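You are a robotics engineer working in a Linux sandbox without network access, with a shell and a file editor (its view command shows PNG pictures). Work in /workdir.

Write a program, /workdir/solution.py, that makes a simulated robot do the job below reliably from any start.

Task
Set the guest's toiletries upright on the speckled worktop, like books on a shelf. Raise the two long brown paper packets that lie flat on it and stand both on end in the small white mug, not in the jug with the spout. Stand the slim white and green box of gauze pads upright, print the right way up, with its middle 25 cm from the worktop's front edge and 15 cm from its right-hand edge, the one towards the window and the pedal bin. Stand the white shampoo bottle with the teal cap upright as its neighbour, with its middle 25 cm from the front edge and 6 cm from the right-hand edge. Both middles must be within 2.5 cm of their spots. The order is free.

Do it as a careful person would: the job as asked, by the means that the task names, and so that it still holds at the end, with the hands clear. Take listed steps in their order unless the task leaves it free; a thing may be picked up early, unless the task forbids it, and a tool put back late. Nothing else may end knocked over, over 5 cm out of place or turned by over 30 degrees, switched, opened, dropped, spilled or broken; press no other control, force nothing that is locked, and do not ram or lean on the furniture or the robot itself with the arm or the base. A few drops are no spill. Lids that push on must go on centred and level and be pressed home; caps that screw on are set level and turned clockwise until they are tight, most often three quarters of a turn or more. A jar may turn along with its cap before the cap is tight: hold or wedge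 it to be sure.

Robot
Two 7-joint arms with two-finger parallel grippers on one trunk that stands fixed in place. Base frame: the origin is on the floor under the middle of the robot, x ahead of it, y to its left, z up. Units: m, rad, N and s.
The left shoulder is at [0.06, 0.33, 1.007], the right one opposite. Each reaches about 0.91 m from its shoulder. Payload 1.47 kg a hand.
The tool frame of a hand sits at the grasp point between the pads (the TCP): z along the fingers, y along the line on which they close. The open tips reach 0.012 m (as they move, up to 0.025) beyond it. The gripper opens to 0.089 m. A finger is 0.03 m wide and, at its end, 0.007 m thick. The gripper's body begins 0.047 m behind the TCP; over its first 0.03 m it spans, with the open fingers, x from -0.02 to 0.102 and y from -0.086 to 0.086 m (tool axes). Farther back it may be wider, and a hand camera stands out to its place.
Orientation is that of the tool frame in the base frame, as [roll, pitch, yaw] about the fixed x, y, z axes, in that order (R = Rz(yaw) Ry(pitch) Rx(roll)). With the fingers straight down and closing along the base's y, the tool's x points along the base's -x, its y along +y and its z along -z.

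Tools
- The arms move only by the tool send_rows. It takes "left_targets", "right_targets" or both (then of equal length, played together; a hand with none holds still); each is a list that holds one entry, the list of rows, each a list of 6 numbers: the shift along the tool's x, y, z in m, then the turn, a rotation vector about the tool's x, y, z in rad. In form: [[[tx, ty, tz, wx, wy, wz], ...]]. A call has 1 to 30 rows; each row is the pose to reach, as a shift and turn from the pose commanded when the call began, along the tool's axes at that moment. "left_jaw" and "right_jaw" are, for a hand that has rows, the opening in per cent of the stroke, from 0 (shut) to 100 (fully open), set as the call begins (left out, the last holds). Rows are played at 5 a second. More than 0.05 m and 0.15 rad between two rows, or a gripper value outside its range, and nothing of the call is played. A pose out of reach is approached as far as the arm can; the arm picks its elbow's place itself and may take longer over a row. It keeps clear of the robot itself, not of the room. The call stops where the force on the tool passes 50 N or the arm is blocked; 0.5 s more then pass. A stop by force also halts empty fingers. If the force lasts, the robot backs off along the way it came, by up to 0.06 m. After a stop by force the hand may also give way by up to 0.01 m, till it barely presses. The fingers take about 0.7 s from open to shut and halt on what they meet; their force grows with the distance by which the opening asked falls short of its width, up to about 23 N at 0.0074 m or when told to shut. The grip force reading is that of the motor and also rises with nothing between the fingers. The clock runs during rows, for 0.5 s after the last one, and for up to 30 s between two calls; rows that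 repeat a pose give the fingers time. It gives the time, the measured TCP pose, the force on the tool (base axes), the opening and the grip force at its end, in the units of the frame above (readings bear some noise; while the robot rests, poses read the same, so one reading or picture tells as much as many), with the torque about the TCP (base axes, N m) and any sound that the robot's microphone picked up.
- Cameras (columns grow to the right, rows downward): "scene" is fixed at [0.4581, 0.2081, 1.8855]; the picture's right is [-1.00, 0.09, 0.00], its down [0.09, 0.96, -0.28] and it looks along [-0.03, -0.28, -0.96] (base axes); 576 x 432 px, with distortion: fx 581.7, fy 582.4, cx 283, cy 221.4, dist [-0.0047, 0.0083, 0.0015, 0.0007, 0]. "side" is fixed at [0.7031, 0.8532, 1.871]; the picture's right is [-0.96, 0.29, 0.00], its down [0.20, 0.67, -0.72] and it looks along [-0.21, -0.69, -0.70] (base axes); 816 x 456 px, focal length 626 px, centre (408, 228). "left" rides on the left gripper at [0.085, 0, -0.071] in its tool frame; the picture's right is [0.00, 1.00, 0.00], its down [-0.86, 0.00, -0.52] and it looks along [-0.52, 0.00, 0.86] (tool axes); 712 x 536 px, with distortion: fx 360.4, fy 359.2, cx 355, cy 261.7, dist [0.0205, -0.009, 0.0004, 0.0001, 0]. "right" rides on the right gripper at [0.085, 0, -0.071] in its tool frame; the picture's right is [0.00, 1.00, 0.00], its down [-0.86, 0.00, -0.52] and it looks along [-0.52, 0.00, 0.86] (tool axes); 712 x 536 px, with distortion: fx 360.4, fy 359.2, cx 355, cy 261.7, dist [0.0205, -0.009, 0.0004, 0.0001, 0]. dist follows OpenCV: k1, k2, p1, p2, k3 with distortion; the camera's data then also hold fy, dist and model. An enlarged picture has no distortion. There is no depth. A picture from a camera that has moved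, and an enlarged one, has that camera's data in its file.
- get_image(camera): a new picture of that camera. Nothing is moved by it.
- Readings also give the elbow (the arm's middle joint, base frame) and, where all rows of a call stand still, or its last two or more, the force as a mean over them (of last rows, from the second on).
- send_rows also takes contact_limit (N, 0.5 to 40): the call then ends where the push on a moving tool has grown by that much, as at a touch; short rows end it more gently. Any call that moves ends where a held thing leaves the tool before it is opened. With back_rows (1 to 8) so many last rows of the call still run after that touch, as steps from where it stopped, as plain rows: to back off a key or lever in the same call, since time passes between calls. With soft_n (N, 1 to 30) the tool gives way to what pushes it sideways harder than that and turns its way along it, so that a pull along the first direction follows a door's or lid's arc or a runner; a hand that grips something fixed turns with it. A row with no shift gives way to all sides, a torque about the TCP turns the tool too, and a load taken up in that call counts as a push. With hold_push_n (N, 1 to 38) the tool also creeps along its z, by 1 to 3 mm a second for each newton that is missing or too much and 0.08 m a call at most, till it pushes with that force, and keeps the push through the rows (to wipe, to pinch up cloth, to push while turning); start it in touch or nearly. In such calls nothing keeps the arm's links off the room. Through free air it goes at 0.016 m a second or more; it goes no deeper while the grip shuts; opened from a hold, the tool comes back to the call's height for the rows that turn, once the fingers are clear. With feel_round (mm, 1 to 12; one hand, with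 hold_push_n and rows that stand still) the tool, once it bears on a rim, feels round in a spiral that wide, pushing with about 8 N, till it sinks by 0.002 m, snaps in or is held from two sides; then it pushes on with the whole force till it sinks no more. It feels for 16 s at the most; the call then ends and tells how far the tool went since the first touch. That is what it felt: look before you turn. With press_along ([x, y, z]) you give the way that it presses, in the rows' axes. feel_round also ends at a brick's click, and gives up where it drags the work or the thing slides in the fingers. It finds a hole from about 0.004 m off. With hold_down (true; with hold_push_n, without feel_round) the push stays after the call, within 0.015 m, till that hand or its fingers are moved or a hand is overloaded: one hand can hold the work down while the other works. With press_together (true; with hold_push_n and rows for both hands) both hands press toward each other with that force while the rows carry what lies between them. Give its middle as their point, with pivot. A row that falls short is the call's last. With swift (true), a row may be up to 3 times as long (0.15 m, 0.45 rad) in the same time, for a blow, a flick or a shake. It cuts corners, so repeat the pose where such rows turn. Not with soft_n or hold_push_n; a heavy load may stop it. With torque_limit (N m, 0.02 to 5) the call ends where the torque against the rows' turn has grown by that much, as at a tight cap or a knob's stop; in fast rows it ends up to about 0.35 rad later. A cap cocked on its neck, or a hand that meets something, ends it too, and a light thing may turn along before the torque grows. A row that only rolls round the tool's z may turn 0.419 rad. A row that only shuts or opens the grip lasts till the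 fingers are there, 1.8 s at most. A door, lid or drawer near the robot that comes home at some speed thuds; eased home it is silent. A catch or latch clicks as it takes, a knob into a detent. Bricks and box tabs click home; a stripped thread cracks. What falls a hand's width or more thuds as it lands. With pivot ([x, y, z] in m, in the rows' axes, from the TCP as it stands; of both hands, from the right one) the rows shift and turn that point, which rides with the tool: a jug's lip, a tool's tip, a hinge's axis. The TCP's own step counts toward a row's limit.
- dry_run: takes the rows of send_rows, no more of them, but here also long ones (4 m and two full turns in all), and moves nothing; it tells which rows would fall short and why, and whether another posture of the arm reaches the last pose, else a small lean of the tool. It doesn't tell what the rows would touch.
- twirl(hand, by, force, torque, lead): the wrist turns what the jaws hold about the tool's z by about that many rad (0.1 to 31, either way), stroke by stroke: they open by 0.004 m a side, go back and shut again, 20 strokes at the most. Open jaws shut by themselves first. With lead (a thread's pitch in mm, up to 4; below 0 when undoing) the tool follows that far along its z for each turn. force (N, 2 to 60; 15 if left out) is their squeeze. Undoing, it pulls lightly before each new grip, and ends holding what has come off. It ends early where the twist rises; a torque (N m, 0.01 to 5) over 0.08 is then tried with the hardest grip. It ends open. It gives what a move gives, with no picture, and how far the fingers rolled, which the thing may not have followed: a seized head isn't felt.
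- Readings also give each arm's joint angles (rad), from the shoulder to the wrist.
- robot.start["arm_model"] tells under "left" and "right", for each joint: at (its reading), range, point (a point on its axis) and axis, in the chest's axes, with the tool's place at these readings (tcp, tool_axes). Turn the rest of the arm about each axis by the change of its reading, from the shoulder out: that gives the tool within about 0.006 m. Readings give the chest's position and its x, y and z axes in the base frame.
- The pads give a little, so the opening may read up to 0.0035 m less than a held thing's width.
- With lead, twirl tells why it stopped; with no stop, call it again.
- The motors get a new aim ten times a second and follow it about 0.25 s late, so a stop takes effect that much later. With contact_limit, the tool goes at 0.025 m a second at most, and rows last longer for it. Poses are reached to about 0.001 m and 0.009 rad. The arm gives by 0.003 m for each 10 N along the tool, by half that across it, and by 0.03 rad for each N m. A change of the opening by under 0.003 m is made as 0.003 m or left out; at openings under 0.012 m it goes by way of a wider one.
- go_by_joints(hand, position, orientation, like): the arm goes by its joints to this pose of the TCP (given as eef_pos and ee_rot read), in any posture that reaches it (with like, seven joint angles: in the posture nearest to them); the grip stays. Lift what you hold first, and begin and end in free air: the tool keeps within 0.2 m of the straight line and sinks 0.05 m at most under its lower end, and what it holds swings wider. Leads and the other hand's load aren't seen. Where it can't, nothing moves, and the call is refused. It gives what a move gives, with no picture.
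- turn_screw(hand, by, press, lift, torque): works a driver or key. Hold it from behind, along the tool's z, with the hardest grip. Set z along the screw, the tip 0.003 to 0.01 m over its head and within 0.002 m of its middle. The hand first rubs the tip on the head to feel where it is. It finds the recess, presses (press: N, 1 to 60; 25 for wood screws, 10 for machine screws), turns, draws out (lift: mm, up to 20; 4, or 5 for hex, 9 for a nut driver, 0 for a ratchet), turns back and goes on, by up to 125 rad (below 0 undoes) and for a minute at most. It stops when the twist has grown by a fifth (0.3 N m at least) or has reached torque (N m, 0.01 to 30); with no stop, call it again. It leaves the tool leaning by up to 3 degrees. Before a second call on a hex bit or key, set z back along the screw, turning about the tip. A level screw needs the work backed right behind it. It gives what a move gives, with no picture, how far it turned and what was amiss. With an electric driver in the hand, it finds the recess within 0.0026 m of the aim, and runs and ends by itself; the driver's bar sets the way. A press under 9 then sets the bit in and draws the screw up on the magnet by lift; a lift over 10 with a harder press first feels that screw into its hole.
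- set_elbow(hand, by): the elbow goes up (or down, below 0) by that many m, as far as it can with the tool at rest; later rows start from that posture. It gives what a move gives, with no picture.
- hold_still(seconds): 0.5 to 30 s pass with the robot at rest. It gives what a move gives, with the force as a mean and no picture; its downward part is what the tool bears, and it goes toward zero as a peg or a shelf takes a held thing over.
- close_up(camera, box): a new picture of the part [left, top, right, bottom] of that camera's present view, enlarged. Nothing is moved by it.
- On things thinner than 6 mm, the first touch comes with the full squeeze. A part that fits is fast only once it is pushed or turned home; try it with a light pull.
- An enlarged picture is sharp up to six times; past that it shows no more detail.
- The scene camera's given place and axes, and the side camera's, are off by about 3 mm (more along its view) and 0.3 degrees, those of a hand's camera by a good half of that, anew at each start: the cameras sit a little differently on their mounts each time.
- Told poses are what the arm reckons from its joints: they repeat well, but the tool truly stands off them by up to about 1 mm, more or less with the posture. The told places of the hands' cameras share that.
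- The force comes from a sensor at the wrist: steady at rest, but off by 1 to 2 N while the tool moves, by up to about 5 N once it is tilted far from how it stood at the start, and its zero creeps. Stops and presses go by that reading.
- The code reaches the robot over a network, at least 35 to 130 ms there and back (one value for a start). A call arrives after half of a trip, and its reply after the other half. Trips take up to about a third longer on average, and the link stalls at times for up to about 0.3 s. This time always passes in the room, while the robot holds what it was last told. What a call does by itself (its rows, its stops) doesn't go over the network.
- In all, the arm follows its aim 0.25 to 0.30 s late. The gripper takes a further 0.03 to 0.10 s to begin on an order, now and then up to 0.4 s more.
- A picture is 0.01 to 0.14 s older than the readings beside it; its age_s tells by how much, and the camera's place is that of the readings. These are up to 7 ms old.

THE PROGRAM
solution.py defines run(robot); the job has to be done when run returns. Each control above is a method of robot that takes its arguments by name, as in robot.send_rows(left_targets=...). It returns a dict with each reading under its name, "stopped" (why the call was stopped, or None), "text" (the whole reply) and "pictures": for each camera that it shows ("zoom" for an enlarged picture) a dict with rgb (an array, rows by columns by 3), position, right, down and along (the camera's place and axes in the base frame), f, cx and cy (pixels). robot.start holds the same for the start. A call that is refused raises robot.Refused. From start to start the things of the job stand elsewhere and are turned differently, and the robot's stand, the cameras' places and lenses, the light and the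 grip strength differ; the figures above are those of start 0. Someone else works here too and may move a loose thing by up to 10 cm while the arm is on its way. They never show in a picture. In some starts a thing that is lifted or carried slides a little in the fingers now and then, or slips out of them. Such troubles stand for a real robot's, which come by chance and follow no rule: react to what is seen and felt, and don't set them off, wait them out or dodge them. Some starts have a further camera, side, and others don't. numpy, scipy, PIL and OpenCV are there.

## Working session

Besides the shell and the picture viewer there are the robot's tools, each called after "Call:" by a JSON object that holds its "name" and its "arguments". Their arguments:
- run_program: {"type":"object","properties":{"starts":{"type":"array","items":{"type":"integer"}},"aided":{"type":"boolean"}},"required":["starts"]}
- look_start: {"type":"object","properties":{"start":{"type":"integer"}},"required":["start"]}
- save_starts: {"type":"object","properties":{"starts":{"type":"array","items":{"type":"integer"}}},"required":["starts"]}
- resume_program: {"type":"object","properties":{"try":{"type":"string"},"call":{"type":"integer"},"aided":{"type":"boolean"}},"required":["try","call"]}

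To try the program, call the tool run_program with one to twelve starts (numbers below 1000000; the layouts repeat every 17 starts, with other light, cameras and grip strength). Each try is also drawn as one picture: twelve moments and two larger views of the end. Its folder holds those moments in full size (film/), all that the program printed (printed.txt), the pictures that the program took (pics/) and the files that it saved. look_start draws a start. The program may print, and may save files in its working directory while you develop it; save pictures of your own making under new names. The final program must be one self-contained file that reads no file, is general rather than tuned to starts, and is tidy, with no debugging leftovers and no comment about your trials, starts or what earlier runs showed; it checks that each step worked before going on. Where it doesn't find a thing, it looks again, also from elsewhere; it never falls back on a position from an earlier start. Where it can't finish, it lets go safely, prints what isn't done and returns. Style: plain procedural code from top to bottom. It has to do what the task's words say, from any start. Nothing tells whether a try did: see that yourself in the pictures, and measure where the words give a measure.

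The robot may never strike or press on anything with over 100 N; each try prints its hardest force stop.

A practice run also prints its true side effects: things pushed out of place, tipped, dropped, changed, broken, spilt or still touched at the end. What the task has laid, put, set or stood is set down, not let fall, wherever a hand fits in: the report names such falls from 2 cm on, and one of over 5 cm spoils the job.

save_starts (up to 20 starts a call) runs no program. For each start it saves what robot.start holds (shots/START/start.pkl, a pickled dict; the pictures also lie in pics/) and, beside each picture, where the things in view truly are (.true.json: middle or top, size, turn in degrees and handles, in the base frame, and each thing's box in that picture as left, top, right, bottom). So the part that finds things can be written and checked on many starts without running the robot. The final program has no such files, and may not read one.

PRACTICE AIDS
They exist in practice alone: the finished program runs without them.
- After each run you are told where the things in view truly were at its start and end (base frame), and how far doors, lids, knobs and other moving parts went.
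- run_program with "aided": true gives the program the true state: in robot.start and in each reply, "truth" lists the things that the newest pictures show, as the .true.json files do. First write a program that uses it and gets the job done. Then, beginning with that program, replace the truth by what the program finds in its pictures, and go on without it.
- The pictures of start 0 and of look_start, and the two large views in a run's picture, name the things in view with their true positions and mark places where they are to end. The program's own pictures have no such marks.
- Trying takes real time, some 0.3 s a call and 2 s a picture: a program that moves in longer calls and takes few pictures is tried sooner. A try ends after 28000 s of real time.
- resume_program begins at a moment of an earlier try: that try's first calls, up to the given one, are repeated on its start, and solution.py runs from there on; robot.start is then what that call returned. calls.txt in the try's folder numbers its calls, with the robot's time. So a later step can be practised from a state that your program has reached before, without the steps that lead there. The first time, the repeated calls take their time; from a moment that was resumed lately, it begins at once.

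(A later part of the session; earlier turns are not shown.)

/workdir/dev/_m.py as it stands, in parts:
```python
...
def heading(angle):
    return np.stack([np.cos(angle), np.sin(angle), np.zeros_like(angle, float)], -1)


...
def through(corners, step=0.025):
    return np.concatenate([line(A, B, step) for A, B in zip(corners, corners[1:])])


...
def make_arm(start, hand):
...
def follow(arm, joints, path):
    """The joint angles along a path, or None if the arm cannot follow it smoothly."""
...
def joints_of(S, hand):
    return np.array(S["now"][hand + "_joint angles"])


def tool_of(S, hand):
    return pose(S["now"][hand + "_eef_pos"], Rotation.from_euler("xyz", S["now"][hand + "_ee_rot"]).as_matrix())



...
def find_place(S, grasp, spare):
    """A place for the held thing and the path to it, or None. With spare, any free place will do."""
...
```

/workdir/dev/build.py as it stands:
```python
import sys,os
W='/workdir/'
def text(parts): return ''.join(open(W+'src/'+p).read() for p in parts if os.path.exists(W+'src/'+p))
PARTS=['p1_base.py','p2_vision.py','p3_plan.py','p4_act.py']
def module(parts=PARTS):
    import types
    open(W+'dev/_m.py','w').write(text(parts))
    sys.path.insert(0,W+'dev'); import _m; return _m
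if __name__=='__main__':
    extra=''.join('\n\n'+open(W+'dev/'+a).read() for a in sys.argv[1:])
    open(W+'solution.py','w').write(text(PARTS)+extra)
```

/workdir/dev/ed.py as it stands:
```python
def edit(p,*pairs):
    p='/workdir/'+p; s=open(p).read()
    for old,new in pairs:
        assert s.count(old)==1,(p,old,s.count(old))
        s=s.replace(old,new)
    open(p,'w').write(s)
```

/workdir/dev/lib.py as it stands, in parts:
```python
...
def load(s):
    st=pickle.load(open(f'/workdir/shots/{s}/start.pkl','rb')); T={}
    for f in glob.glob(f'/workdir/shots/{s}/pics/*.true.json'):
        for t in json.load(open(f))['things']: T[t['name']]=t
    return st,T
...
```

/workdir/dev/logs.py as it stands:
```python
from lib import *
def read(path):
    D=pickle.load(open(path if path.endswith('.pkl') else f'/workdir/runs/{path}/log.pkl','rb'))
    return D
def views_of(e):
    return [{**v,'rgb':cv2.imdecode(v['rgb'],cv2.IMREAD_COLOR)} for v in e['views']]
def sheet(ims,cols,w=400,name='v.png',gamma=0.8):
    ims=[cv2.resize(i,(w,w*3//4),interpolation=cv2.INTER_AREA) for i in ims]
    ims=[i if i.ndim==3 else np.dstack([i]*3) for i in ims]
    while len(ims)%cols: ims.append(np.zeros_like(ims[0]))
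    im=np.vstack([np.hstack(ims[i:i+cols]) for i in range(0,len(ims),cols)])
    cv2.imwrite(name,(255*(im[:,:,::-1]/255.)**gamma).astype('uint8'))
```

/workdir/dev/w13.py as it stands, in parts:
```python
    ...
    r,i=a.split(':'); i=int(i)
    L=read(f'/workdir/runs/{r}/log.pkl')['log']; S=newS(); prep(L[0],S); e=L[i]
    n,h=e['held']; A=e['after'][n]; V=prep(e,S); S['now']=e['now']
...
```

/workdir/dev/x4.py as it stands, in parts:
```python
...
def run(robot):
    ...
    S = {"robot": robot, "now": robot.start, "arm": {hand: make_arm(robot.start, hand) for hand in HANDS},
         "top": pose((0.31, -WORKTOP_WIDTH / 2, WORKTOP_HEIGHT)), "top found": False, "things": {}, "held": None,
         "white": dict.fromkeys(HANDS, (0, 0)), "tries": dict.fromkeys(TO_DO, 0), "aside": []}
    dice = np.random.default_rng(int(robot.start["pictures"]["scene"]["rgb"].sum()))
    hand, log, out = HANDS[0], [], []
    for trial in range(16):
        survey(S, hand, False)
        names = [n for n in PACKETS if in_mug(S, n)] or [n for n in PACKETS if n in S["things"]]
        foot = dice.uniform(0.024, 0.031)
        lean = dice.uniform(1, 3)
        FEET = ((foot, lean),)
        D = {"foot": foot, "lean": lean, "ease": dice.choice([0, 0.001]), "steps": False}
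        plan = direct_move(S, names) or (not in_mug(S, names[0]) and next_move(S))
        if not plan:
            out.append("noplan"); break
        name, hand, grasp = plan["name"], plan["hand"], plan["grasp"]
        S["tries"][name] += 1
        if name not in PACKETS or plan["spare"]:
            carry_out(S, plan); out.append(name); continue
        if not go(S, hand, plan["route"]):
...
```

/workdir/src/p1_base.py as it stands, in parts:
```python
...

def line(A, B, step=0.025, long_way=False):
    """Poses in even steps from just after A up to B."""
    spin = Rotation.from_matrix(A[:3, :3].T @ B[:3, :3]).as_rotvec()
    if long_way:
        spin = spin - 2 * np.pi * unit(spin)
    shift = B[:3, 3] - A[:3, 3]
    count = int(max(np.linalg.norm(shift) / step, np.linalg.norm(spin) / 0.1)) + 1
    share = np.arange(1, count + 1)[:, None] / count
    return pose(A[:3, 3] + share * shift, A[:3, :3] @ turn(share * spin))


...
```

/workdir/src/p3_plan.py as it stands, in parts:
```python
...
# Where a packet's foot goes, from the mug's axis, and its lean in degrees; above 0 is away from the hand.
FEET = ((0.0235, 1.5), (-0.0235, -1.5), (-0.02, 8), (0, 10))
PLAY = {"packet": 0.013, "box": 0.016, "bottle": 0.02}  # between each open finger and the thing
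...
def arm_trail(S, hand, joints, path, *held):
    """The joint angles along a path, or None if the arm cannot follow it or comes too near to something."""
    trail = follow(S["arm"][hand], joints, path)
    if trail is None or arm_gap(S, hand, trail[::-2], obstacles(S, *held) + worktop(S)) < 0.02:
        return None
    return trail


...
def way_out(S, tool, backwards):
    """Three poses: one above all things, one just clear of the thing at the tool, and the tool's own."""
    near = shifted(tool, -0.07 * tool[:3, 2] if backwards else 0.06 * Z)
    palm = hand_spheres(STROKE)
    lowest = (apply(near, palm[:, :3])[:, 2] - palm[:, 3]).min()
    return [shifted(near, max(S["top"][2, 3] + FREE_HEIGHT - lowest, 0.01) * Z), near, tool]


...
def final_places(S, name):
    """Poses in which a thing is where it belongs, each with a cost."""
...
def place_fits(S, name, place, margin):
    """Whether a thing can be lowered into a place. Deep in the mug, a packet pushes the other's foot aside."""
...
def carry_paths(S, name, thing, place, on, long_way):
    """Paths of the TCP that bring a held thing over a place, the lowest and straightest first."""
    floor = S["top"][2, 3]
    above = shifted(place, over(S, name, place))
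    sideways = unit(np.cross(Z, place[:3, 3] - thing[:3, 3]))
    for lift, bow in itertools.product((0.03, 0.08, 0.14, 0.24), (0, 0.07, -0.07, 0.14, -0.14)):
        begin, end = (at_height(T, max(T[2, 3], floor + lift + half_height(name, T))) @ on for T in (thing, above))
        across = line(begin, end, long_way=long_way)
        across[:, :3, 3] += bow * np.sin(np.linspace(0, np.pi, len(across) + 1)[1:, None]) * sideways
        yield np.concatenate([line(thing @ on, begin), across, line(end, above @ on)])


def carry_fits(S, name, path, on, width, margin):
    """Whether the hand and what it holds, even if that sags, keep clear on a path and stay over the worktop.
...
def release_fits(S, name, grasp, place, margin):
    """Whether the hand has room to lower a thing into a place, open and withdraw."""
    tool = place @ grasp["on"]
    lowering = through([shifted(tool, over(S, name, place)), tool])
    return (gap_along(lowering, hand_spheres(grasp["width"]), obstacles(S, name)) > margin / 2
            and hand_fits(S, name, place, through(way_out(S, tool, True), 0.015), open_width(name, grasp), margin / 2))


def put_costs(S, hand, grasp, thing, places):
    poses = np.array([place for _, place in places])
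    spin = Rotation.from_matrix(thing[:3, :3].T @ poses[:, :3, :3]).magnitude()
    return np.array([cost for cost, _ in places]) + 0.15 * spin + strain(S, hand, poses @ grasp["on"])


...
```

Call:
{"name": "run_program", "arguments": {"starts": [17,19,22,33,8,13], "aided": true}}

```text
start 17: the program ran to its end; ended at 1068 s after 746 calls; force stops 0; side effects: mug white was pushed out of place; picture: runs/021_start17/film.png
truly, at the start (base frame, m): dental kit packet middle [0.489, 0.103, 0.776], turned 92.0 degrees; mug middle [0.664, 0.041, 0.817], turned 100.0 degrees; comb packet middle [0.428, -0.065, 0.774], turned -106.0 degrees; shampoo bottle middle [0.356, -0.22, 0.867], turned -90.0 degrees; wash cupboard worktop top [0.609, -0.062, 0.77], turned -90.0 degrees; box of gauze pads middle [0.46, -0.155, 0.822], turned 0.0 degrees; shampoo bottle flip lid middle [0.356, -0.22, 0.97], turned to -0.0 degrees (shut 0.0, open 150.0); white jug middle [0.45, 0.242, 0.843], turned -60.0 degrees; sponge middle [0.565, 0.25, 0.786]; kettle switch middle [0.613, 0.227, 0.808], turned to 0.0 degrees (shut 0.0, open 14.0); kettle lid middle [0.711, 0.279, 0.985], turned to -0.0 degrees (shut 0.0, open 82.0); shower gel bottle flip lid middle [0.8, -0.25, 0.95], turned to -0.0 degrees (shut 0.0, open 150.0); kettle middle [0.71, 0.251, 0.884], turned -90.0 degrees; lid middle [0.8, 0.0, 1.036], turned -90.0 degrees
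truly, at the end (base frame, m): dental kit packet middle [0.733, -0.105, 0.776], turned 177.0 degrees; mug middle [0.582, -0.123, 0.817], turned 34.0 degrees; comb packet middle [0.596, -0.133, 0.872], turned 90.0 degrees; shampoo bottle middle [0.356, -0.22, 0.867], turned -90.0 degrees; wash cupboard worktop top [0.609, -0.062, 0.77], turned -90.0 degrees; box of gauze pads middle [0.46, -0.155, 0.822], turned 0.0 degrees; shampoo bottle flip lid middle [0.356, -0.22, 0.97], turned to -0.0 degrees (shut 0.0, open 150.0); lid middle [0.8, 0.0, 1.036], turned -90.0 degrees; shower gel bottle flip lid middle [0.8, -0.25, 0.95], turned to -0.0 degrees (shut 0.0, open 150.0); laundry detergent middle [0.8, 0.0, 0.911], turned -90.0 degrees; shower gel bottle middle [0.8, -0.25, 0.858], turned -80.0 degrees; wash cupboard drawer middle [0.545, -0.062, 0.641], slid to 0.0 (shut 0.0, open 0.415); white jug middle [0.45, 0.242, 0.843], turned -60.0 degrees; kettle lid middle [0.711, 0.279, 0.985], turned to -0.0 degrees (shut 0.0, open 82.0); kettle switch middle [0.613, 0.227, 0.808], turned to 0.0 degrees (shut 0.0, open 14.0); kettle plug middle [0.876, 0.16, 0.94], turned -90.0 degrees
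truly, parts that move: shampoo bottle flip lid turns from 0 (shut) to 150 (open) degrees: -0 at the start, -0 to -0 on the way, -0 at the end; kettle switch turns from 0 (shut) to 14 (open) degrees: 0 at the start, 0 to 0 on the way, 0 at the end; kettle lid turns from 0 (shut) to 82 (open) degrees: -0 at the start, -0 to -0 on the way, -0 at the end; shower gel bottle flip lid turns from 0 (shut) to 150 (open) degrees: -0 at the start, -0 to -0 on the way, -0 at the end; spray bottle trigger turns from 0 (shut) to 20 (open) degrees: -0 at the start, -0 to -0 on the way, -0 at the end; wash cupboard drawer slides from 0 (shut) to 415 (open) mm: 0 at the start, 0 to 0 on the way, 0 at the end; top drawer unit drawer slides from 0 (shut) to 415 (open) mm: 0 at the start, 0 to 0 on the way, 0 at the end
[[4], [5], [5], [8], [4], 'x', 'x', 'x', 'put', [2], [4], [8], [3], [4], [8], [2]]

start 19: the program ran to its end; ended at 1070 s after 724 calls; force stops 0; side effects: mug white was pushed out of place; picture: runs/021_start19/film.png
truly, at the start (base frame, m): dental kit packet middle [0.375, 0.14, 0.776], turned 83.0 degrees; mug middle [0.56, 0.11, 0.817], turned -155.0 degrees; comb packet middle [0.374, 0.001, 0.774], turned 88.0 degrees; shampoo bottle middle [0.434, -0.175, 0.867], turned -90.0 degrees; wash cupboard worktop top [0.559, -0.012, 0.77], turned -90.0 degrees; box of gauze pads middle [0.407, -0.052, 0.822], turned 0.0 degrees; shampoo bottle flip lid middle [0.434, -0.175, 0.97], turned to -0.0 degrees (shut 0.0, open 150.0); white jug middle [0.4, 0.292, 0.843], turned -60.0 degrees; kettle lid middle [0.661, 0.329, 0.985], turned to -0.0 degrees (shut 0.0, open 82.0); kettle switch middle [0.563, 0.277, 0.808], turned to 0.0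 degrees (shut 0.0, open 14.0); lid middle [0.75, 0.05, 1.036], turned -90.0 degrees; sponge middle [0.515, 0.3, 0.786]; shower gel bottle flip lid middle [0.75, -0.2, 0.95], turned to -0.0 degrees (shut 0.0, open 150.0); kettle middle [0.66, 0.301, 0.884], turned -90.0 degrees
truly, at the end (base frame, m): dental kit packet middle [0.6, -0.065, 0.776], turned -152.0 degrees; mug middle [0.622, 0.015, 0.817], turned 144.0 degrees; comb packet middle [0.666, 0.005, 0.872], turned -88.0 degrees; shampoo bottle middle [0.434, -0.175, 0.867], turned -90.0 degrees; wash cupboard worktop top [0.559, -0.012, 0.77], turned -90.0 degrees; box of gauze pads middle [0.407, -0.052, 0.822], turned 0.0 degrees; lid middle [0.75, 0.05, 1.036], turned -90.0 degrees; laundry detergent middle [0.75, 0.05, 0.911], turned -90.0 degrees; shower gel bottle flip lid middle [0.75, -0.2, 0.95], turned to -0.0 degrees (shut 0.0, open 150.0); shampoo bottle flip lid middle [0.434, -0.175, 0.97], turned to -0.0 degrees (shut 0.0, open 150.0); kettle plug middle [0.826, 0.21, 0.94], turned -90.0 degrees; shower gel bottle middle [0.75, -0.2, 0.858], turned -80.0 degrees; kettle lid middle [0.661, 0.329, 0.985], turned to -0.0 degrees (shut 0.0, open 82.0); kettle middle [0.66, 0.301, 0.884], turned -90.0 degrees; kettle switch middle [0.563, 0.277, 0.808], turned to 0.0 degrees (shut 0.0, open 14.0); kettle cord middle [0.796, 0.229, 0.813]
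truly, parts that move: shampoo bottle flip lid turns from 0 (shut) to 150 (open) degrees: -0 at the start, -0 to -0 on the way, -0 at the end; kettle lid turns from 0 (shut) to 82 (open) degrees: -0 at the start, -0 to -0 on the way, -0 at the end; kettle switch turns from 0 (shut) to 14 (open) degrees: 0 at the start, 0 to 0 on the way, 0 at the end; shower gel bottle flip lid turns from 0 (shut) to 150 (open) degrees: -0 at the start, -0 to -0 on the way, -0 at the end; spray bottle trigger turns from 0 (shut) to 20 (open) degrees: -0 at the start, -0 to -0 on the way, -0 at the end; wash cupboard drawer slides from 0 (shut) to 415 (open) mm: 0 at the start, 0 to 0 on the way, 0 at the end; top drawer unit drawer slides from 0 (shut) to 415 (open) mm: 0 at the start, 0 to 0 on the way, 0 at the end
[[4], [8], [17], [4], 'x', 'put', 'put', [4], 'put', [3], [33], [5], [3], [6], 'put', [3]]

start 22: the program ran to its end; ended at 966 s after 623 calls; force stops 0; side effects: mug white was pushed out of place; picture: runs/021_start22/film.png
truly, at the start (base frame, m): dental kit packet middle [0.445, 0.102, 0.776], turned -90.0 degrees; mug middle [0.661, -0.005, 0.817], turned 18.0 degrees; comb packet middle [0.46, 0.01, 0.774], turned -90.0 degrees; shampoo bottle middle [0.466, -0.204, 0.867], turned -90.0 degrees; wash cupboard worktop top [0.609, -0.062, 0.77], turned -90.0 degrees; box of gauze pads middle [0.467, -0.045, 0.822], turned 0.0 degrees; shampoo bottle flip lid middle [0.466, -0.204, 0.97], turned to -0.0 degrees (shut 0.0, open 150.0); white jug middle [0.45, 0.242, 0.843], turned -60.0 degrees; sponge middle [0.565, 0.25, 0.786]; kettle switch middle [0.613, 0.228, 0.808], turned to 0.0 degrees (shut 0.0, open 14.0); kettle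 lid middle [0.711, 0.28, 0.985], turned to -0.0 degrees (shut 0.0, open 82.0); kettle middle [0.71, 0.252, 0.884], turned -90.0 degrees; lid middle [0.8, 0.0, 1.036], turned -90.0 degrees
truly, at the end (base frame, m): dental kit packet middle [0.613, -0.102, 0.874], turned 85.0 degrees; mug middle [0.599, -0.075, 0.817], turned 65.0 degrees; comb packet middle [0.46, 0.01, 0.774], turned -90.0 degrees; shampoo bottle middle [0.466, -0.204, 0.867], turned -90.0 degrees; wash cupboard worktop top [0.609, -0.062, 0.77], turned -90.0 degrees; box of gauze pads middle [0.467, -0.045, 0.822], turned 0.0 degrees; shampoo bottle flip lid middle [0.466, -0.204, 0.97], turned to -0.0 degrees (shut 0.0, open 150.0); lid middle [0.8, 0.0, 1.036], turned -90.0 degrees; laundry detergent middle [0.8, 0.0, 0.911], turned -90.0 degrees; shower gel bottle flip lid middle [0.8, -0.25, 0.95], turned to -0.0 degrees (shut 0.0, open 150.0); shower gel bottle middle [0.8, -0.25, 0.858], turned -80.0 degrees; kettle switch middle [0.613, 0.228, 0.808], turned to 0.0 degrees (shut 0.0, open 14.0); wash cupboard drawer middle [0.545, -0.062, 0.641], slid to 0.0 (shut 0.0, open 0.415); kettle lid middle [0.711, 0.28, 0.985], turned to -0.0 degrees (shut 0.0, open 82.0); kettle plug middle [0.876, 0.16, 0.94], turned -90.0 degrees; white jug middle [0.45, 0.242, 0.843], turned -60.0 degrees
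truly, parts that move: shampoo bottle flip lid turns from 0 (shut) to 150 (open) degrees: -0 at the start, -0 to -0 on the way, -0 at the end; kettle switch turns from 0 (shut) to 14 (open) degrees: 0 at the start, 0 to 0 on the way, 0 at the end; kettle lid turns from 0 (shut) to 82 (open) degrees: -0 at the start, -0 to -0 on the way, -0 at the end; shower gel bottle flip lid turns from 0 (shut) to 150 (open) degrees: -0 at the start, -0 to -0 on the way, -0 at the end; wash cupboard drawer slides from 0 (shut) to 415 (open) mm: 0 at the start, 0 to 0 on the way, 0 at the end; top drawer unit drawer slides from 0 (shut) to 415 (open) mm: 0 at the start, 0 to 0 on the way, 0 at the end
[[5], [32], 'put', 'put', 'put', 'put', 'put', 'put', 'put', 'put', 'put', 'put', 'put', [7], [32], [3]]

start 33: the program ran to its end; ended at 1232 s after 838 calls; force stops 0; side effects: mug white was pushed out of place; picture: runs/021_start33/film.png
truly, at the start (base frame, m): dental kit packet middle [0.46, 0.16, 0.776], turned -90.0 degrees; mug middle [0.634, 0.066, 0.817], turned 172.0 degrees; comb packet middle [0.459, 0.014, 0.774], turned -93.0 degrees; shampoo bottle middle [0.482, -0.179, 0.867], turned -90.0 degrees; wash cupboard worktop top [0.609, -0.012, 0.77], turned -90.0 degrees; box of gauze pads middle [0.42, -0.08, 0.822], turned 0.0 degrees; shampoo bottle flip lid middle [0.482, -0.179, 0.97], turned to -0.0 degrees (shut 0.0, open 150.0); white jug middle [0.45, 0.292, 0.843], turned -60.0 degrees; sponge middle [0.565, 0.3, 0.786]; kettle switch middle [0.613, 0.277, 0.808], turned to 0.0 degrees (shut 0.0, open 14.0); kettle lid middle [0.711, 0.329, 0.985], turned to -0.0 degrees (shut 0.0, open 82.0); kettle middle [0.71, 0.301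, 0.884], turned -90.0 degrees; lid middle [0.8, 0.05, 1.036], turned -90.0 degrees
truly, at the end (base frame, m): dental kit packet middle [0.595, 0.097, 0.776], turned -142.0 degrees; mug middle [0.615, -0.123, 0.817], turned 120.0 degrees; comb packet middle [0.652, -0.145, 0.872], turned 76.0 degrees; shampoo bottle middle [0.482, -0.179, 0.867], turned -90.0 degrees; wash cupboard worktop top [0.609, -0.012, 0.77], turned -90.0 degrees; box of gauze pads middle [0.42, -0.08, 0.822], turned 0.0 degrees; shampoo bottle flip lid middle [0.482, -0.179, 0.97], turned to -0.0 degrees (shut 0.0, open 150.0); shower gel bottle flip lid middle [0.8, -0.2, 0.95], turned to -0.0 degrees (shut 0.0, open 150.0); shower gel bottle middle [0.8, -0.2, 0.858], turned -80.0 degrees; lid middle [0.8, 0.05, 1.036], turned -90.0 degrees; laundry detergent middle [0.8, 0.05, 0.911], turned -90.0 degrees; white jug middle [0.45, 0.292, 0.843], turned -60.0 degrees; wash cupboard drawer middle [0.545, -0.012, 0.641], slid to 0.0 (shut 0.0, open 0.415); kettle lid middle [0.711, 0.329, 0.985], turned to -0.0 degrees (shut 0.0, open 82.0); kettle plug middle [0.876, 0.21, 0.94], turned -90.0 degrees
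truly, parts that move: shampoo bottle flip lid turns from 0 (shut) to 150 (open) degrees: -0 at the start, -0 to -0 on the way, -0 at the end; kettle switch turns from 0 (shut) to 14 (open) degrees: 0 at the start, 0 to 0 on the way, 0 at the end; kettle lid turns from 0 (shut) to 82 (open) degrees: -0 at the start, -0 to -0 on the way, -0 at the end; shower gel bottle flip lid turns from 0 (shut) to 150 (open) degrees: -0 at the start, -0 to -0 on the way, -0 at the end; wash cupboard drawer slides from 0 (shut) to 415 (open) mm: 0 at the start, 0 to 0 on the way, 0 at the end; top drawer unit drawer slides from 0 (shut) to 415 (open) mm: 0 at the start, 0 to 0 on the way, 0 at the end; spray bottle trigger turns from 0 (shut) to 20 (open) degrees: -0 at the start, -0 to -0 on the way, -0 at the end
[[7], [13], [2], [6], [3], [6], [3], [5], [5], 'put', [60, 5], [60, 4], [60, 33], [3], [12], [5]]

start 8: the program ran to its end; ended at 1096 s after 777 calls; force stops 0; side effects: mug white was pushed out of place; picture: runs/021_start8/film.png
truly, at the start (base frame, m): dental kit packet middle [0.46, 0.16, 0.776], turned -90.0 degrees; mug middle [0.646, 0.029, 0.817], turned 118.0 degrees; comb packet middle [0.426, 0.003, 0.774], turned -98.0 degrees; shampoo bottle middle [0.501, -0.157, 0.867], turned -90.0 degrees; wash cupboard worktop top [0.609, -0.012, 0.77], turned -90.0 degrees; box of gauze pads middle [0.434, -0.079, 0.822], turned 0.0 degrees; shampoo bottle flip lid middle [0.501, -0.157, 0.97], turned to -0.0 degrees (shut 0.0, open 150.0); white jug middle [0.45, 0.292, 0.843], turned -60.0 degrees; sponge middle [0.565, 0.3, 0.786]; kettle switch middle [0.613, 0.277, 0.808], turned to 0.0 degrees (shut 0.0, open 14.0); kettle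 lid middle [0.711, 0.329, 0.985], turned to -0.0 degrees (shut 0.0, open 82.0); lid middle [0.8, 0.05, 1.036], turned -90.0 degrees; shower gel bottle flip lid middle [0.8, -0.2, 0.95], turned to -0.0 degrees (shut 0.0, open 150.0); kettle middle [0.71, 0.301, 0.884], turned -90.0 degrees
truly, at the end (base frame, m): dental kit packet middle [0.698, -0.055, 0.874], turned 107.0 degrees; mug middle [0.662, -0.046, 0.817], turned 118.0 degrees; comb packet middle [0.426, 0.003, 0.774], turned -98.0 degrees; shampoo bottle middle [0.501, -0.157, 0.867], turned -90.0 degrees; wash cupboard worktop top [0.609, -0.012, 0.77], turned -90.0 degrees; box of gauze pads middle [0.434, -0.079, 0.822], turned 0.0 degrees; shampoo bottle flip lid middle [0.501, -0.157, 0.97], turned to -0.0 degrees (shut 0.0, open 150.0); lid middle [0.8, 0.05, 1.036], turned -90.0 degrees; shower gel bottle flip lid middle [0.8, -0.2, 0.95], turned to -0.0 degrees (shut 0.0, open 150.0); laundry detergent middle [0.8, 0.05, 0.911], turned -90.0 degrees; shower gel bottle middle [0.8, -0.2, 0.858], turned -80.0 degrees; kettle plug middle [0.876, 0.21, 0.94], turned -90.0 degrees; wash cupboard drawer middle [0.545, -0.012, 0.641], slid to 0.0 (shut 0.0, open 0.415); white jug middle [0.45, 0.292, 0.843], turned -60.0 degrees; kettle lid middle [0.711, 0.329, 0.985], turned to -0.0 degrees (shut 0.0, open 82.0); kettle switch middle [0.613, 0.277, 0.808], turned to 0.0 degrees (shut 0.0, open 14.0)
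truly, parts that move: shampoo bottle flip lid turns from 0 (shut) to 150 (open) degrees: -0 at the start, -0 to -0 on the way, -0 at the end; kettle switch turns from 0 (shut) to 14 (open) degrees: 0 at the start, 0 to 0 on the way, 0 at the end; kettle lid turns from 0 (shut) to 82 (open) degrees: -0 at the start, -0 to -0 on the way, -0 at the end; shower gel bottle flip lid turns from 0 (shut) to 150 (open) degrees: -0 at the start, -0 to -0 on the way, -0 at the end; wash cupboard drawer slides from 0 (shut) to 415 (open) mm: 0 at the start, 0 to 0 on the way, 0 at the end; top drawer unit drawer slides from 0 (shut) to 415 (open) mm: 0 at the start, 0 to 0 on the way, 0 at the end
[[3], [2], [4], [6], [3], [5], [3], [2], [3], 'put', [4], [3], 'put', [2], [2], [2]]

start 13: the program ran to its end; ended at 1075 s after 722 calls; force stops 0; side effects: mug white was pushed out of place; picture: runs/021_start13/film.png
truly, at the start (base frame, m): dental kit packet middle [0.442, 0.137, 0.776], turned -92.0 degrees; mug middle [0.639, 0.04, 0.817], turned 139.0 degrees; comb packet middle [0.46, 0.06, 0.774], turned -90.0 degrees; shampoo bottle middle [0.473, -0.18, 0.867], turned -90.0 degrees; wash cupboard worktop top [0.609, -0.012, 0.77], turned -90.0 degrees; box of gauze pads middle [0.44, -0.093, 0.822], turned 0.0 degrees; shampoo bottle flip lid middle [0.473, -0.18, 0.97], turned to -0.0 degrees (shut 0.0, open 150.0); white jug middle [0.45, 0.292, 0.843], turned -60.0 degrees; lid middle [0.8, 0.05, 1.036], turned -90.0 degrees; kettle lid middle [0.711, 0.33, 0.985], turned to -0.0 degrees (shut 0.0, open 82.0); kettle switch middle [0.613, 0.278, 0.808], turned to 0.0 degrees (shut 0.0, open 14.0); sponge middle [0.565, 0.3, 0.786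]
truly, at the end (base frame, m): dental kit packet middle [0.442, 0.137, 0.776], turned -92.0 degrees; mug middle [0.682, -0.026, 0.817], turned 111.0 degrees; comb packet middle [0.667, -0.023, 0.872], turned 48.0 degrees; shampoo bottle middle [0.473, -0.18, 0.867], turned -90.0 degrees; wash cupboard worktop top [0.609, -0.012, 0.77], turned -90.0 degrees; box of gauze pads middle [0.44, -0.093, 0.822], turned 0.0 degrees; lid middle [0.8, 0.05, 1.036], turned -90.0 degrees; laundry detergent middle [0.8, 0.05, 0.911], turned -90.0 degrees; shampoo bottle flip lid middle [0.473, -0.18, 0.97], turned to -0.0 degrees (shut 0.0, open 150.0); shower gel bottle flip lid middle [0.8, -0.2, 0.95], turned to -0.0 degrees (shut 0.0, open 150.0); kettle plug middle [0.876, 0.21, 0.94], turned -90.0 degrees; kettle lid middle [0.711, 0.33, 0.985], turned to -0.0 degrees (shut 0.0, open 82.0); shower gel bottle middle [0.8, -0.2, 0.858], turned -80.0 degrees; kettle switch middle [0.613, 0.278, 0.808], turned to 0.0 degrees (shut 0.0, open 14.0); kettle middle [0.71, 0.302, 0.884], turned -90.0 degrees; kettle cord middle [0.846, 0.23, 0.813]
truly, parts that move: shampoo bottle flip lid turns from 0 (shut) to 150 (open) degrees: -0 at the start, -0 to -0 on the way, -0 at the end; kettle lid turns from 0 (shut) to 82 (open) degrees: -0 at the start, -0 to -0 on the way, -0 at the end; kettle switch turns from 0 (shut) to 14 (open) degrees: 0 at the start, 0 to 0 on the way, 0 at the end; top drawer unit drawer slides from 0 (shut) to 415 (open) mm: 0 at the start, 0 to 0 on the way, 0 at the end; wash cupboard drawer slides from 0 (shut) to 415 (open) mm: 0 at the start, 0 to 0 on the way, 0 at the end; shower gel bottle flip lid turns from 0 (shut) to 150 (open) degrees: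 -0 at the start, -0 to -0 on the way, -0 at the end
['x', [7], [3], [3], [4], 'put', [2], [4], 'put', 'put', 'put', [4], [4], [2], [3], [2]]
```

```bash
cd /workdir/dev; cat > w17.py <<'EOF'
from vis import *
for r in sorted(g for p in sys.argv[1:] for g in glob.glob(f'/workdir/runs/{p}*/rel.pkl')):
    L=pickle.load(open(r,'rb')); last=None; print(r)
    for D in L:
        out=[]
        for s in ('free','touch','before','after','end'):
            m=D[s]['truth'].get('mug')
            if not m: out.append(s+' -'); continue
            ax=np.array(m['centre'])-0.019*M.heading(np.radians(m['yaw']))
            out.append('%s %s'%(s,np.rint(1000*(ax-last))[:2].astype(int).tolist() if last is not None else '')); last=ax
        k=[t for n,t in D['end']['truth'].items() if n!='mug' and t['centre'][2]>0.8]
        print(' foot %.0f/%.1f'%(1000*D['foot'],D['lean']),' '.join(out),'dz %.0f'%(1000*D['dz']),[abs(90-t['tilt']) for t in k])
EOF
python w17.py 021_start8 021_start13 021_start22 021_start33
```

```text
/workdir/runs/021_start13/rel.pkl
 foot 31/1.7 free  touch [0, 0] before [0, 0] after [0, 0] end [0, 0] dz 8 [7]
 foot 28/2.3 free [1, 0] touch [0, 0] before [0, 0] after [0, 0] end [0, 0] dz 4 [3]
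 foot 29/2.1 free [0, 0] touch [1, -1] before [0, 0] after [0, 0] end [0, 0] dz 2 [3]
 foot 26/1.2 free [0, 0] touch [0, 0] before [0, 0] after [0, 0] end [0, 0] dz -3 [4]
 foot 26/1.3 free [0, 1] touch [0, 0] before [0, 0] after [0, 0] end [0, 0] dz 0 [2]
 foot 24/1.5 free [27, 24] touch [0, 0] before [0, 0] after [0, 0] end [0, 0] dz 4 [4]
 foot 26/2.0 free [6, -93] touch [0, -1] before [0, 0] after [0, 0] end [0, 0] dz -2 [4]
 foot 28/1.7 free [0, -1] touch [1, 0] before [0, 0] after [0, 0] end [0, 0] dz 3 [4]
 foot 29/1.4 free [0, 0] touch [0, 0] before [0, 0] after [0, 0] end [0, 0] dz 3 [2]
 foot 29/1.2 free [0, 0] touch [0, 0] before [0, 0] after [0, 0] end [0, 0] dz 2 [3]
 foot 31/1.2 free [0, 0] touch [0, 0] before [0, 0] after [0, 0] end [0, 0] dz -1 [2]
/workdir/runs/021_start22/rel.pkl
 foot 26/2.7 free  touch [0, 0] before [0, 0] after [0, 0] end [0, 0] dz 0 [5]
 foot 29/1.8 free [0, 0] touch [2, -1] before [0, 0] after [-2, 1] end [0, 0] dz 1 [32]
 foot 29/2.3 free [1, 0] touch [2, 1] before [0, 0] after [-1, 0] end [0, 0] dz -3 [7]
 foot 30/1.3 free [0, 0] touch [1, 0] before [0, 0] after [0, 0] end [0, 0] dz -4 [32]
 foot 27/2.8 free [-55, -80] touch [0, -2] before [0, 0] after [0, 0] end [0, 0] dz -3 [3]
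/workdir/runs/021_start33/rel.pkl
 foot 28/2.3 free  touch [1, 0] before [0, 0] after [0, 0] end [0, 0] dz -1 [7]
 foot 31/2.6 free [-13, -87] touch [0, 0] before [0, 0] after [0, 0] end [0, 0] dz -1 [13]
 foot 30/1.4 free [0, 0] touch [1, 0] before [0, 0] after [0, 0] end [0, 0] dz -1 [2]
 foot 28/1.5 free [0, 0] touch [1, 0] before [0, 0] after [0, 0] end [0, 0] dz 4 [6]
 foot 26/2.4 free [-18, -116] touch [0, 0] before [0, 0] after [0, 0] end [0, 0] dz 6 [3]
 foot 30/2.6 free [0, 0] touch [0, 0] before [0, 0] after [0, 0] end [0, 0] dz -8 [6]
 foot 31/2.1 free [21, 117] touch [3, 0] before [0, 0] after [0, 0] end [0, 0] dz -0 [3]
 foot 28/2.9 free [0, 0] touch [2, 1] before [0, 0] after [0, 0] end [0, 0] dz 1 [5]
 foot 29/1.5 free [0, 0] touch [2, -2] before [0, 0] after [0, 0] end [0, 0] dz 3 [5]
 foot 29/1.1 free [-5, -6] touch [0, 0] before [0, 0] after [0, 0] end [0, 0] dz -1 [60, 5]
 foot 25/2.7 free [0, 0] touch [0, 0] before [0, 0] after [0, 0] end [0, 0] dz -2 [60, 4]
 foot 26/1.8 free [0, 0] touch [0, 0] before [0, 0] after [0, 0] end [0, 0] dz 30 [60, 33]
 foot 27/2.4 free [0, 0] touch [1, -1] before [0, 0] after [0, 0] end [0, 0] dz -3 [3]
 foot 28/2.8 free [-54, -76] touch [1, -2] before [0, 0] after [0, 0] end [0, 0] dz -1 [12]
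 foot 28/2.8 free [25, -31] touch [2, -1] before [0, 0] after [0, 0] end [0, 0] dz -4 [5]
/workdir/runs/021_start8/rel.pkl
 foot 27/2.5 free  touch [0, 0] before [0, 0] after [0, 0] end [0, 0] dz 4 [3]
 foot 26/1.1 free [0, 0] touch [0, 0] before [0, 0] after [0, 0] end [0, 0] dz 1 [2]
 foot 30/2.0 free [-62, -52] touch [2, 0] before [1, -1] after [0, 0] end [0, 0] dz 5 [4]
 foot 31/2.9 free [31, -38] touch [5, -1] before [2, 0] after [-1, 0] end [0, 0] dz 1 [6]
 foot 25/1.8 free [0, 0] touch [2, -3] before [0, 0] after [0, 0] end [0, 0] dz 5 [3]
 foot 24/2.8 free [25, 22] touch [0, 0] before [0, 0] after [0, 0] end [0, 0] dz -0 [5]
 foot 30/3.0 free [0, 0] touch [5, -1] before [0, 0] after [0, 0] end [0, 0] dz 4 [3]
 foot 27/1.8 free [0, 0] touch [1, 0] before [0, 0] after [0, 0] end [0, 0] dz 1 [2]
 foot 26/1.5 free [0, 0] touch [0, 0] before [0, 0] after [0, 0] end [0, 0] dz 2 [3]
 foot 27/1.7 free [0, -1] touch [1, -1] before [0, 0] after [0, 0] end [0, 0] dz 1 [4]
 foot 31/2.3 free [0, 0] touch [3, 1] before [0, 0] after [0, 0] end [0, 0] dz 5 [3]
 foot 29/1.0 free [0, 0] touch [0, 0] before [0, 0] after [0, 0] end [0, 0] dz 4 [2]
 foot 26/2.6 free [0, 0] touch [0, 0] before [0, 0] after [0, 0] end [0, 0] dz 4 [2]
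 foot 27/1.2 free [0, 0] touch [1, 0] before [0, 0] after [0, 0] end [0, 0] dz 3 [2]
```

```bash
cd /workdir/dev; python w16.py 021 | awk '$1>6' | cut -c1-200; python w16.py 021 | awk '{split($5,a,"/"); k=int(a[1]); n[k]++; if($1>20)b[k]++; s[k]+=$1>20?0:$1} END{for(k=24;k<=31;k++) print k,n[k],b[k]+0,s[k]/n[k]}'
```

```text
7 start13 +1 want 31/1.7 ease 1 steps 0 centre 28.0 lean 6/3.2 side -1.4 sidelean -0.1 z 0.873 dF out -0.1 side 0.0 up 0.1 (touch 0.7) [7] end c 29 mugmoved 0
7 start22 +1 want 29/2.3 ease 1 steps 0 centre 31.2 lean 3/2.0 side 1.3 sidelean 0.7 z 0.876 dF out -0.3 side -0.2 up 0.1 (touch 0.8) [7] end c 30 mugmoved 2
7 start33 +1 want 28/2.3 ease 1 steps 0 centre 29.3 lean 7/2.3 side 0.2 sidelean 0.4 z 0.874 dF out 0.0 side 0.0 up 0.6 (touch 0.2) [7] end c 30 mugmoved 1
8 start17 +1 want 26/1.9 ease 1 steps 0 centre 30.2 lean 6/4.2 side -1.9 sidelean -0.2 z 0.876 dF out 0.3 side 0.1 up 0.0 (touch -0.1) [8] end c 30 mugmoved 0
8 start17 +1 want 31/1.6 ease 0 steps 0 centre 32.2 lean 4/2.6 side -1.7 sidelean -0.3 z 0.872 dF out -1.1 side -0.3 up 0.2 (touch 0.2) [8] end c 29 mugmoved 2
8 start17 +1 want 31/2.7 ease 1 steps 0 centre 31.3 lean 4/0.8 side -0.9 sidelean 1.0 z 0.873 dF out -0.7 side 0.0 up 0.2 (touch 0.4) [8] end c 30 mugmoved 2
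8 start19 +1 want 29/2.6 ease 0 steps 0 centre 28.2 lean 8/8.3 side -7.0 sidelean -2.2 z 0.875 dF out -0.2 side -0.1 up -0.1 (touch -0.1) [8] end c 28 mugmoved 1
12 start33 +1 want 28/2.8 ease 1 steps 0 centre 24.0 lean 6/3.0 side 1.3 sidelean -0.2 z 0.873 dF out 0.4 side 0.0 up 0.0 (touch -0.3) [12] end c 29 mugmoved 2
13 start33 +1 want 31/2.6 ease 0 steps 0 centre 25.4 lean 10/14.0 side -5.8 sidelean -0.8 z 0.875 dF out -0.3 side 0.3 up 0.3 (touch -0.1) [13] end c 27 mugmoved 0
17 start19 +1 want 30/2.9 ease 0 steps 0 centre 29.0 lean 15/11.4 side 4.2 sidelean 0.6 z 0.871 dF out 0.1 side 0.0 up 0.3 (touch 0.6) [17] end c 29 mugmoved 0
32 start22 +1 want 29/1.8 ease 0 steps 0 centre 31.1 lean 3/2.6 side 1.3 sidelean 1.2 z 0.875 dF out -0.8 side -0.5 up 0.3 (touch 0.3) [4] end c -24 mugmoved 2
32 start22 +1 want 30/1.3 ease 1 steps 0 centre 28.1 lean 3/3.2 side -2.2 sidelean -0.0 z 0.876 dF out -0.8 side 0.5 up -0.1 (touch -0.3) [32] end c 25 mugmoved 1
33 start19 +1 want 28/1.1 ease 0 steps 0 centre 22.0 lean 5/2.8 side 3.3 sidelean -0.2 z 0.872 dF out 0.3 side -0.2 up 0.1 (touch 0.1) [33] end c 23 mugmoved 0
24 3 0 4
25 4 0 3.25
26 12 0 3.66667
27 11 0 3.36364
28 8 1 5.25
29 10 1 3.9
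30 8 1 5
31 9 0 6
```

```bash
cd /workdir/dev; python - <<'EOF'
from ed import edit
edit('src/p3_plan.py',
 ("FEET = ((0.0235, 1.5), (-0.0235, -1.5), (-0.02, 8), (0, 10))","FEET = ((0.0265, 1.8), (-0.0265, -1.8), (-0.02, 8), (0, 10))"),
 ("across = line(begin, end, long_way=long_way)","across = line(begin, end, long_way=long_way, least=round(120 * abs(bow)))"))
edit('src/p1_base.py',
 ('''def line(A, B, step=0.025, long_way=False):
    """Poses in even steps from just after A up to B."""''','''def line(A, B, step=0.025, long_way=False, least=0):
    """Poses in even steps from just after A up to B, and more than the least number of them."""'''),
 ("np.linalg.norm(spin) / 0.1)) + 1","np.linalg.norm(spin) / 0.1, least)) + 1"))
EOF
cat t13.py; cat world.py | head -50
```

```text
from t8 import *
f,name=sys.argv[1:3]; S=pickle.load(open(f'fail_{f}.pkl','rb')); margin=0.004
places=[(c,p) for c,p in M.spare_places(S,name) if M.place_fits(S,name,p,margin)]
print(len(places),M.local(S['top'],S['things'][name][:3,3]),[(M.local(S['top'],p[:3,3])[:2],p[:2,2]) for c,p in places[:3]])
for g in M.grasps(S,name):
    T=g['thing']@g['on']; corners=M.way_out(S,T,g['stands']); path=M.through(corners,0.015); op=M.open_width(name,g)
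    o=f"c{g['cost']:.2f} z{T[:3,2]} x{T[2,0]:.1f}"
    if M.hand_fits(S,name,g['thing'],path,op,margin):
        fits=[p for c,p in places if M.release_fits(S,name,g,p,margin)]
        o+=f' fits {len(fits)}'
        for h in M.HANDS:
            o+=' '+h+':'
            for q in M.postures(S['arm'][h],corners[0]):
                tr=M.follow(S['arm'][h],q,M.through(corners))
                if tr is None: o+='F'; continue
                if M.arm_trail(S,h,q,M.through(corners)) is None: o+='A'; continue
                if M.free_gap(S,h,[q,q])<0.02: o+='H'; continue
                o+='+' if M.choose_place(S,h,name,g,g['thing'],tr[-1],places,margin,3) else 'P'
        if fits: o+=' carry '+str([int(M.carry_fits(S,name,p,g['on'],g['width'],margin)) for p in M.carry_paths(S,name,g['thing'],fits[0],g['on'],False)][::5])
        print(o)
from lib import *
def true_things(M,T):
    th={}
    for n,k in(('packet 1','comb packet'),('packet 2','dental kit packet'),('mug','mug'),('box','box of gauze pads'),('bottle','shampoo bottle'),('jug','white jug')):
        if k not in T: continue
        t=T[k]; c=np.array(t['centre'],float); R=M.turn(np.radians(t['yaw'])*M.Z)
        if n.startswith('packet'): R=R@M.turn(-np.pi/2*M.X)
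        if n=='mug': c=c-0.019*R[:,0]
        if n=='jug': c=c-0.0205*R[:,0]
        if n=='bottle': c=c+0.005*M.Z
        th[n]=M.pose(c,R)
    return th
def true_top(M,T):
    w=T['wash cupboard worktop']['top']; return M.pose((w[0]-0.273,w[1]-0.23,0.77))
def set_joints(M,S,h,q):
    T=M.tool_at(S['arm'][h],q); S['now']=dict(S['now'])
    S['now'][h+'_joint angles']=q; S['now'][h+'_eef_pos']=T[:3,3]; S['now'][h+'_ee_rot']=Rot.from_matrix(T[:3,:3]).as_euler('xyz')
def state(M,s):
    st,T=load(s)
    S={'now':{k:v for k,v in st.items() if k!='pictures'},'arm':{h:M.make_arm(st,h) for h in M.HANDS},'top':true_top(M,T),'things':true_things(M,T)}
    if 'jug' not in S['things']: S['things']['jug']=S['top']@M.pose((0.106,0.548,0.0725),M.turn(np.radians(-60)*M.Z))
    return S
```

```bash
cd /workdir/dev; cat > w18.py <<'EOF'
from vis import *
r,i=sys.argv[1].split(':'); D=read(f'/workdir/runs/{r}/log.pkl'); e=D['log'][int(i)]
S={'now':e['now'],'arm':{h:M.make_arm(D['start'],h) for h in M.HANDS},'top':e['top'],'things':dict(e['after']),'held':e['held']}
n,h=e['held']; g={'on':np.linalg.inv(S['things'][n])@M.tool_of(S,h),'width':{'box':0.026,'bottle':0.044}[n]}
thing=S['things'][n]
for margin in (0.012,0.006):
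    places=[(c,p) for c,p in M.final_places(S,n) if c<M.NEAT and M.place_fits(S,n,p,margin)]
    print('margin',margin,len(places))
    if not places: continue
    for k in np.argsort(M.put_costs(S,h,g,thing,places)):
        c,p=places[k]; o='%.2f yaw %.0f rel %d'%(c,np.degrees(np.arctan2(p[1,0],p[0,0])),M.release_fits(S,n,g,p,margin))
        if M.release_fits(S,n,g,p,margin):
            for lw in (False,True):
                o+=' | '
                down=M.way_out(S,p@g['on'],True)[::-1]
                for path in M.carry_paths(S,n,thing,p,g['on'],lw):
                    if not M.carry_fits(S,n,path,g['on'],g['width'],margin): o+='.'; continue
                    full=np.concatenate([path,M.through([path[-1]]+down)])
                    o+='F' if M.follow(S['arm'][h],M.joints_of(S,h),full) is None else 'A' if M.arm_trail(S,h,M.joints_of(S,h),full,n) is None else '+'
        print(o)
print(M.find_place(S,g,False)[0], M.joints_of(S,h))
EOF
python w18.py 017_start116:4
```

```text
margin 0.012 6
0.00 yaw 0 rel 0
0.52 yaw 0 rel 0
0.52 yaw 0 rel 0
0.00 yaw 180 rel 1 | ......F.F..F.F.FF.F. | ......F.F..F.F.FF.F.
0.52 yaw 180 rel 0
0.52 yaw 180 rel 1 | ......F.F..F.F.FF.F. | ......F.F..F.F.FF.F.
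margin 0.006 10
0.00 yaw 0 rel 0
0.52 yaw 0 rel 0
0.52 yaw 0 rel 0
0.52 yaw 0 rel 0
0.52 yaw 0 rel 0
0.00 yaw 180 rel 1 | ......F.F..F.F.FFFF. | ......F.F..F.F.FFFF.
0.52 yaw 180 rel 1 | .................... | ....................
0.52 yaw 180 rel 1 | ......F.F..F.F.FFFF. | ......F.F..F.F.FFFF.
0.52 yaw 180 rel 1 | .................... | ....................
0.52 yaw 180 rel 1 | ......F.F..F.F.FFFF. | ......F.F..F.F.FFFF.
[[-0.866 -0.5    0.     0.59 ]
 [ 0.5   -0.866  0.    -0.107]
 [ 0.     0.     1.     0.823]
 [ 0.     0.     0.     1.   ]] [-0.476 -0.52   1.192  2.581  0.506  0.546  0.316]
```

```bash
cd /workdir/dev; python - <<'EOF'
from ed import edit
edit('dev/x4.py',
 ("foot = dice.uniform(0.024, 0.031)","foot = 0.0265"),
 ("lean = dice.uniform(1, 3)","lean = 1.8"),
 ('dice.choice([0, 0.001])','0.001'))
EOF
python build.py x4.py
```

```text
(no output)
```

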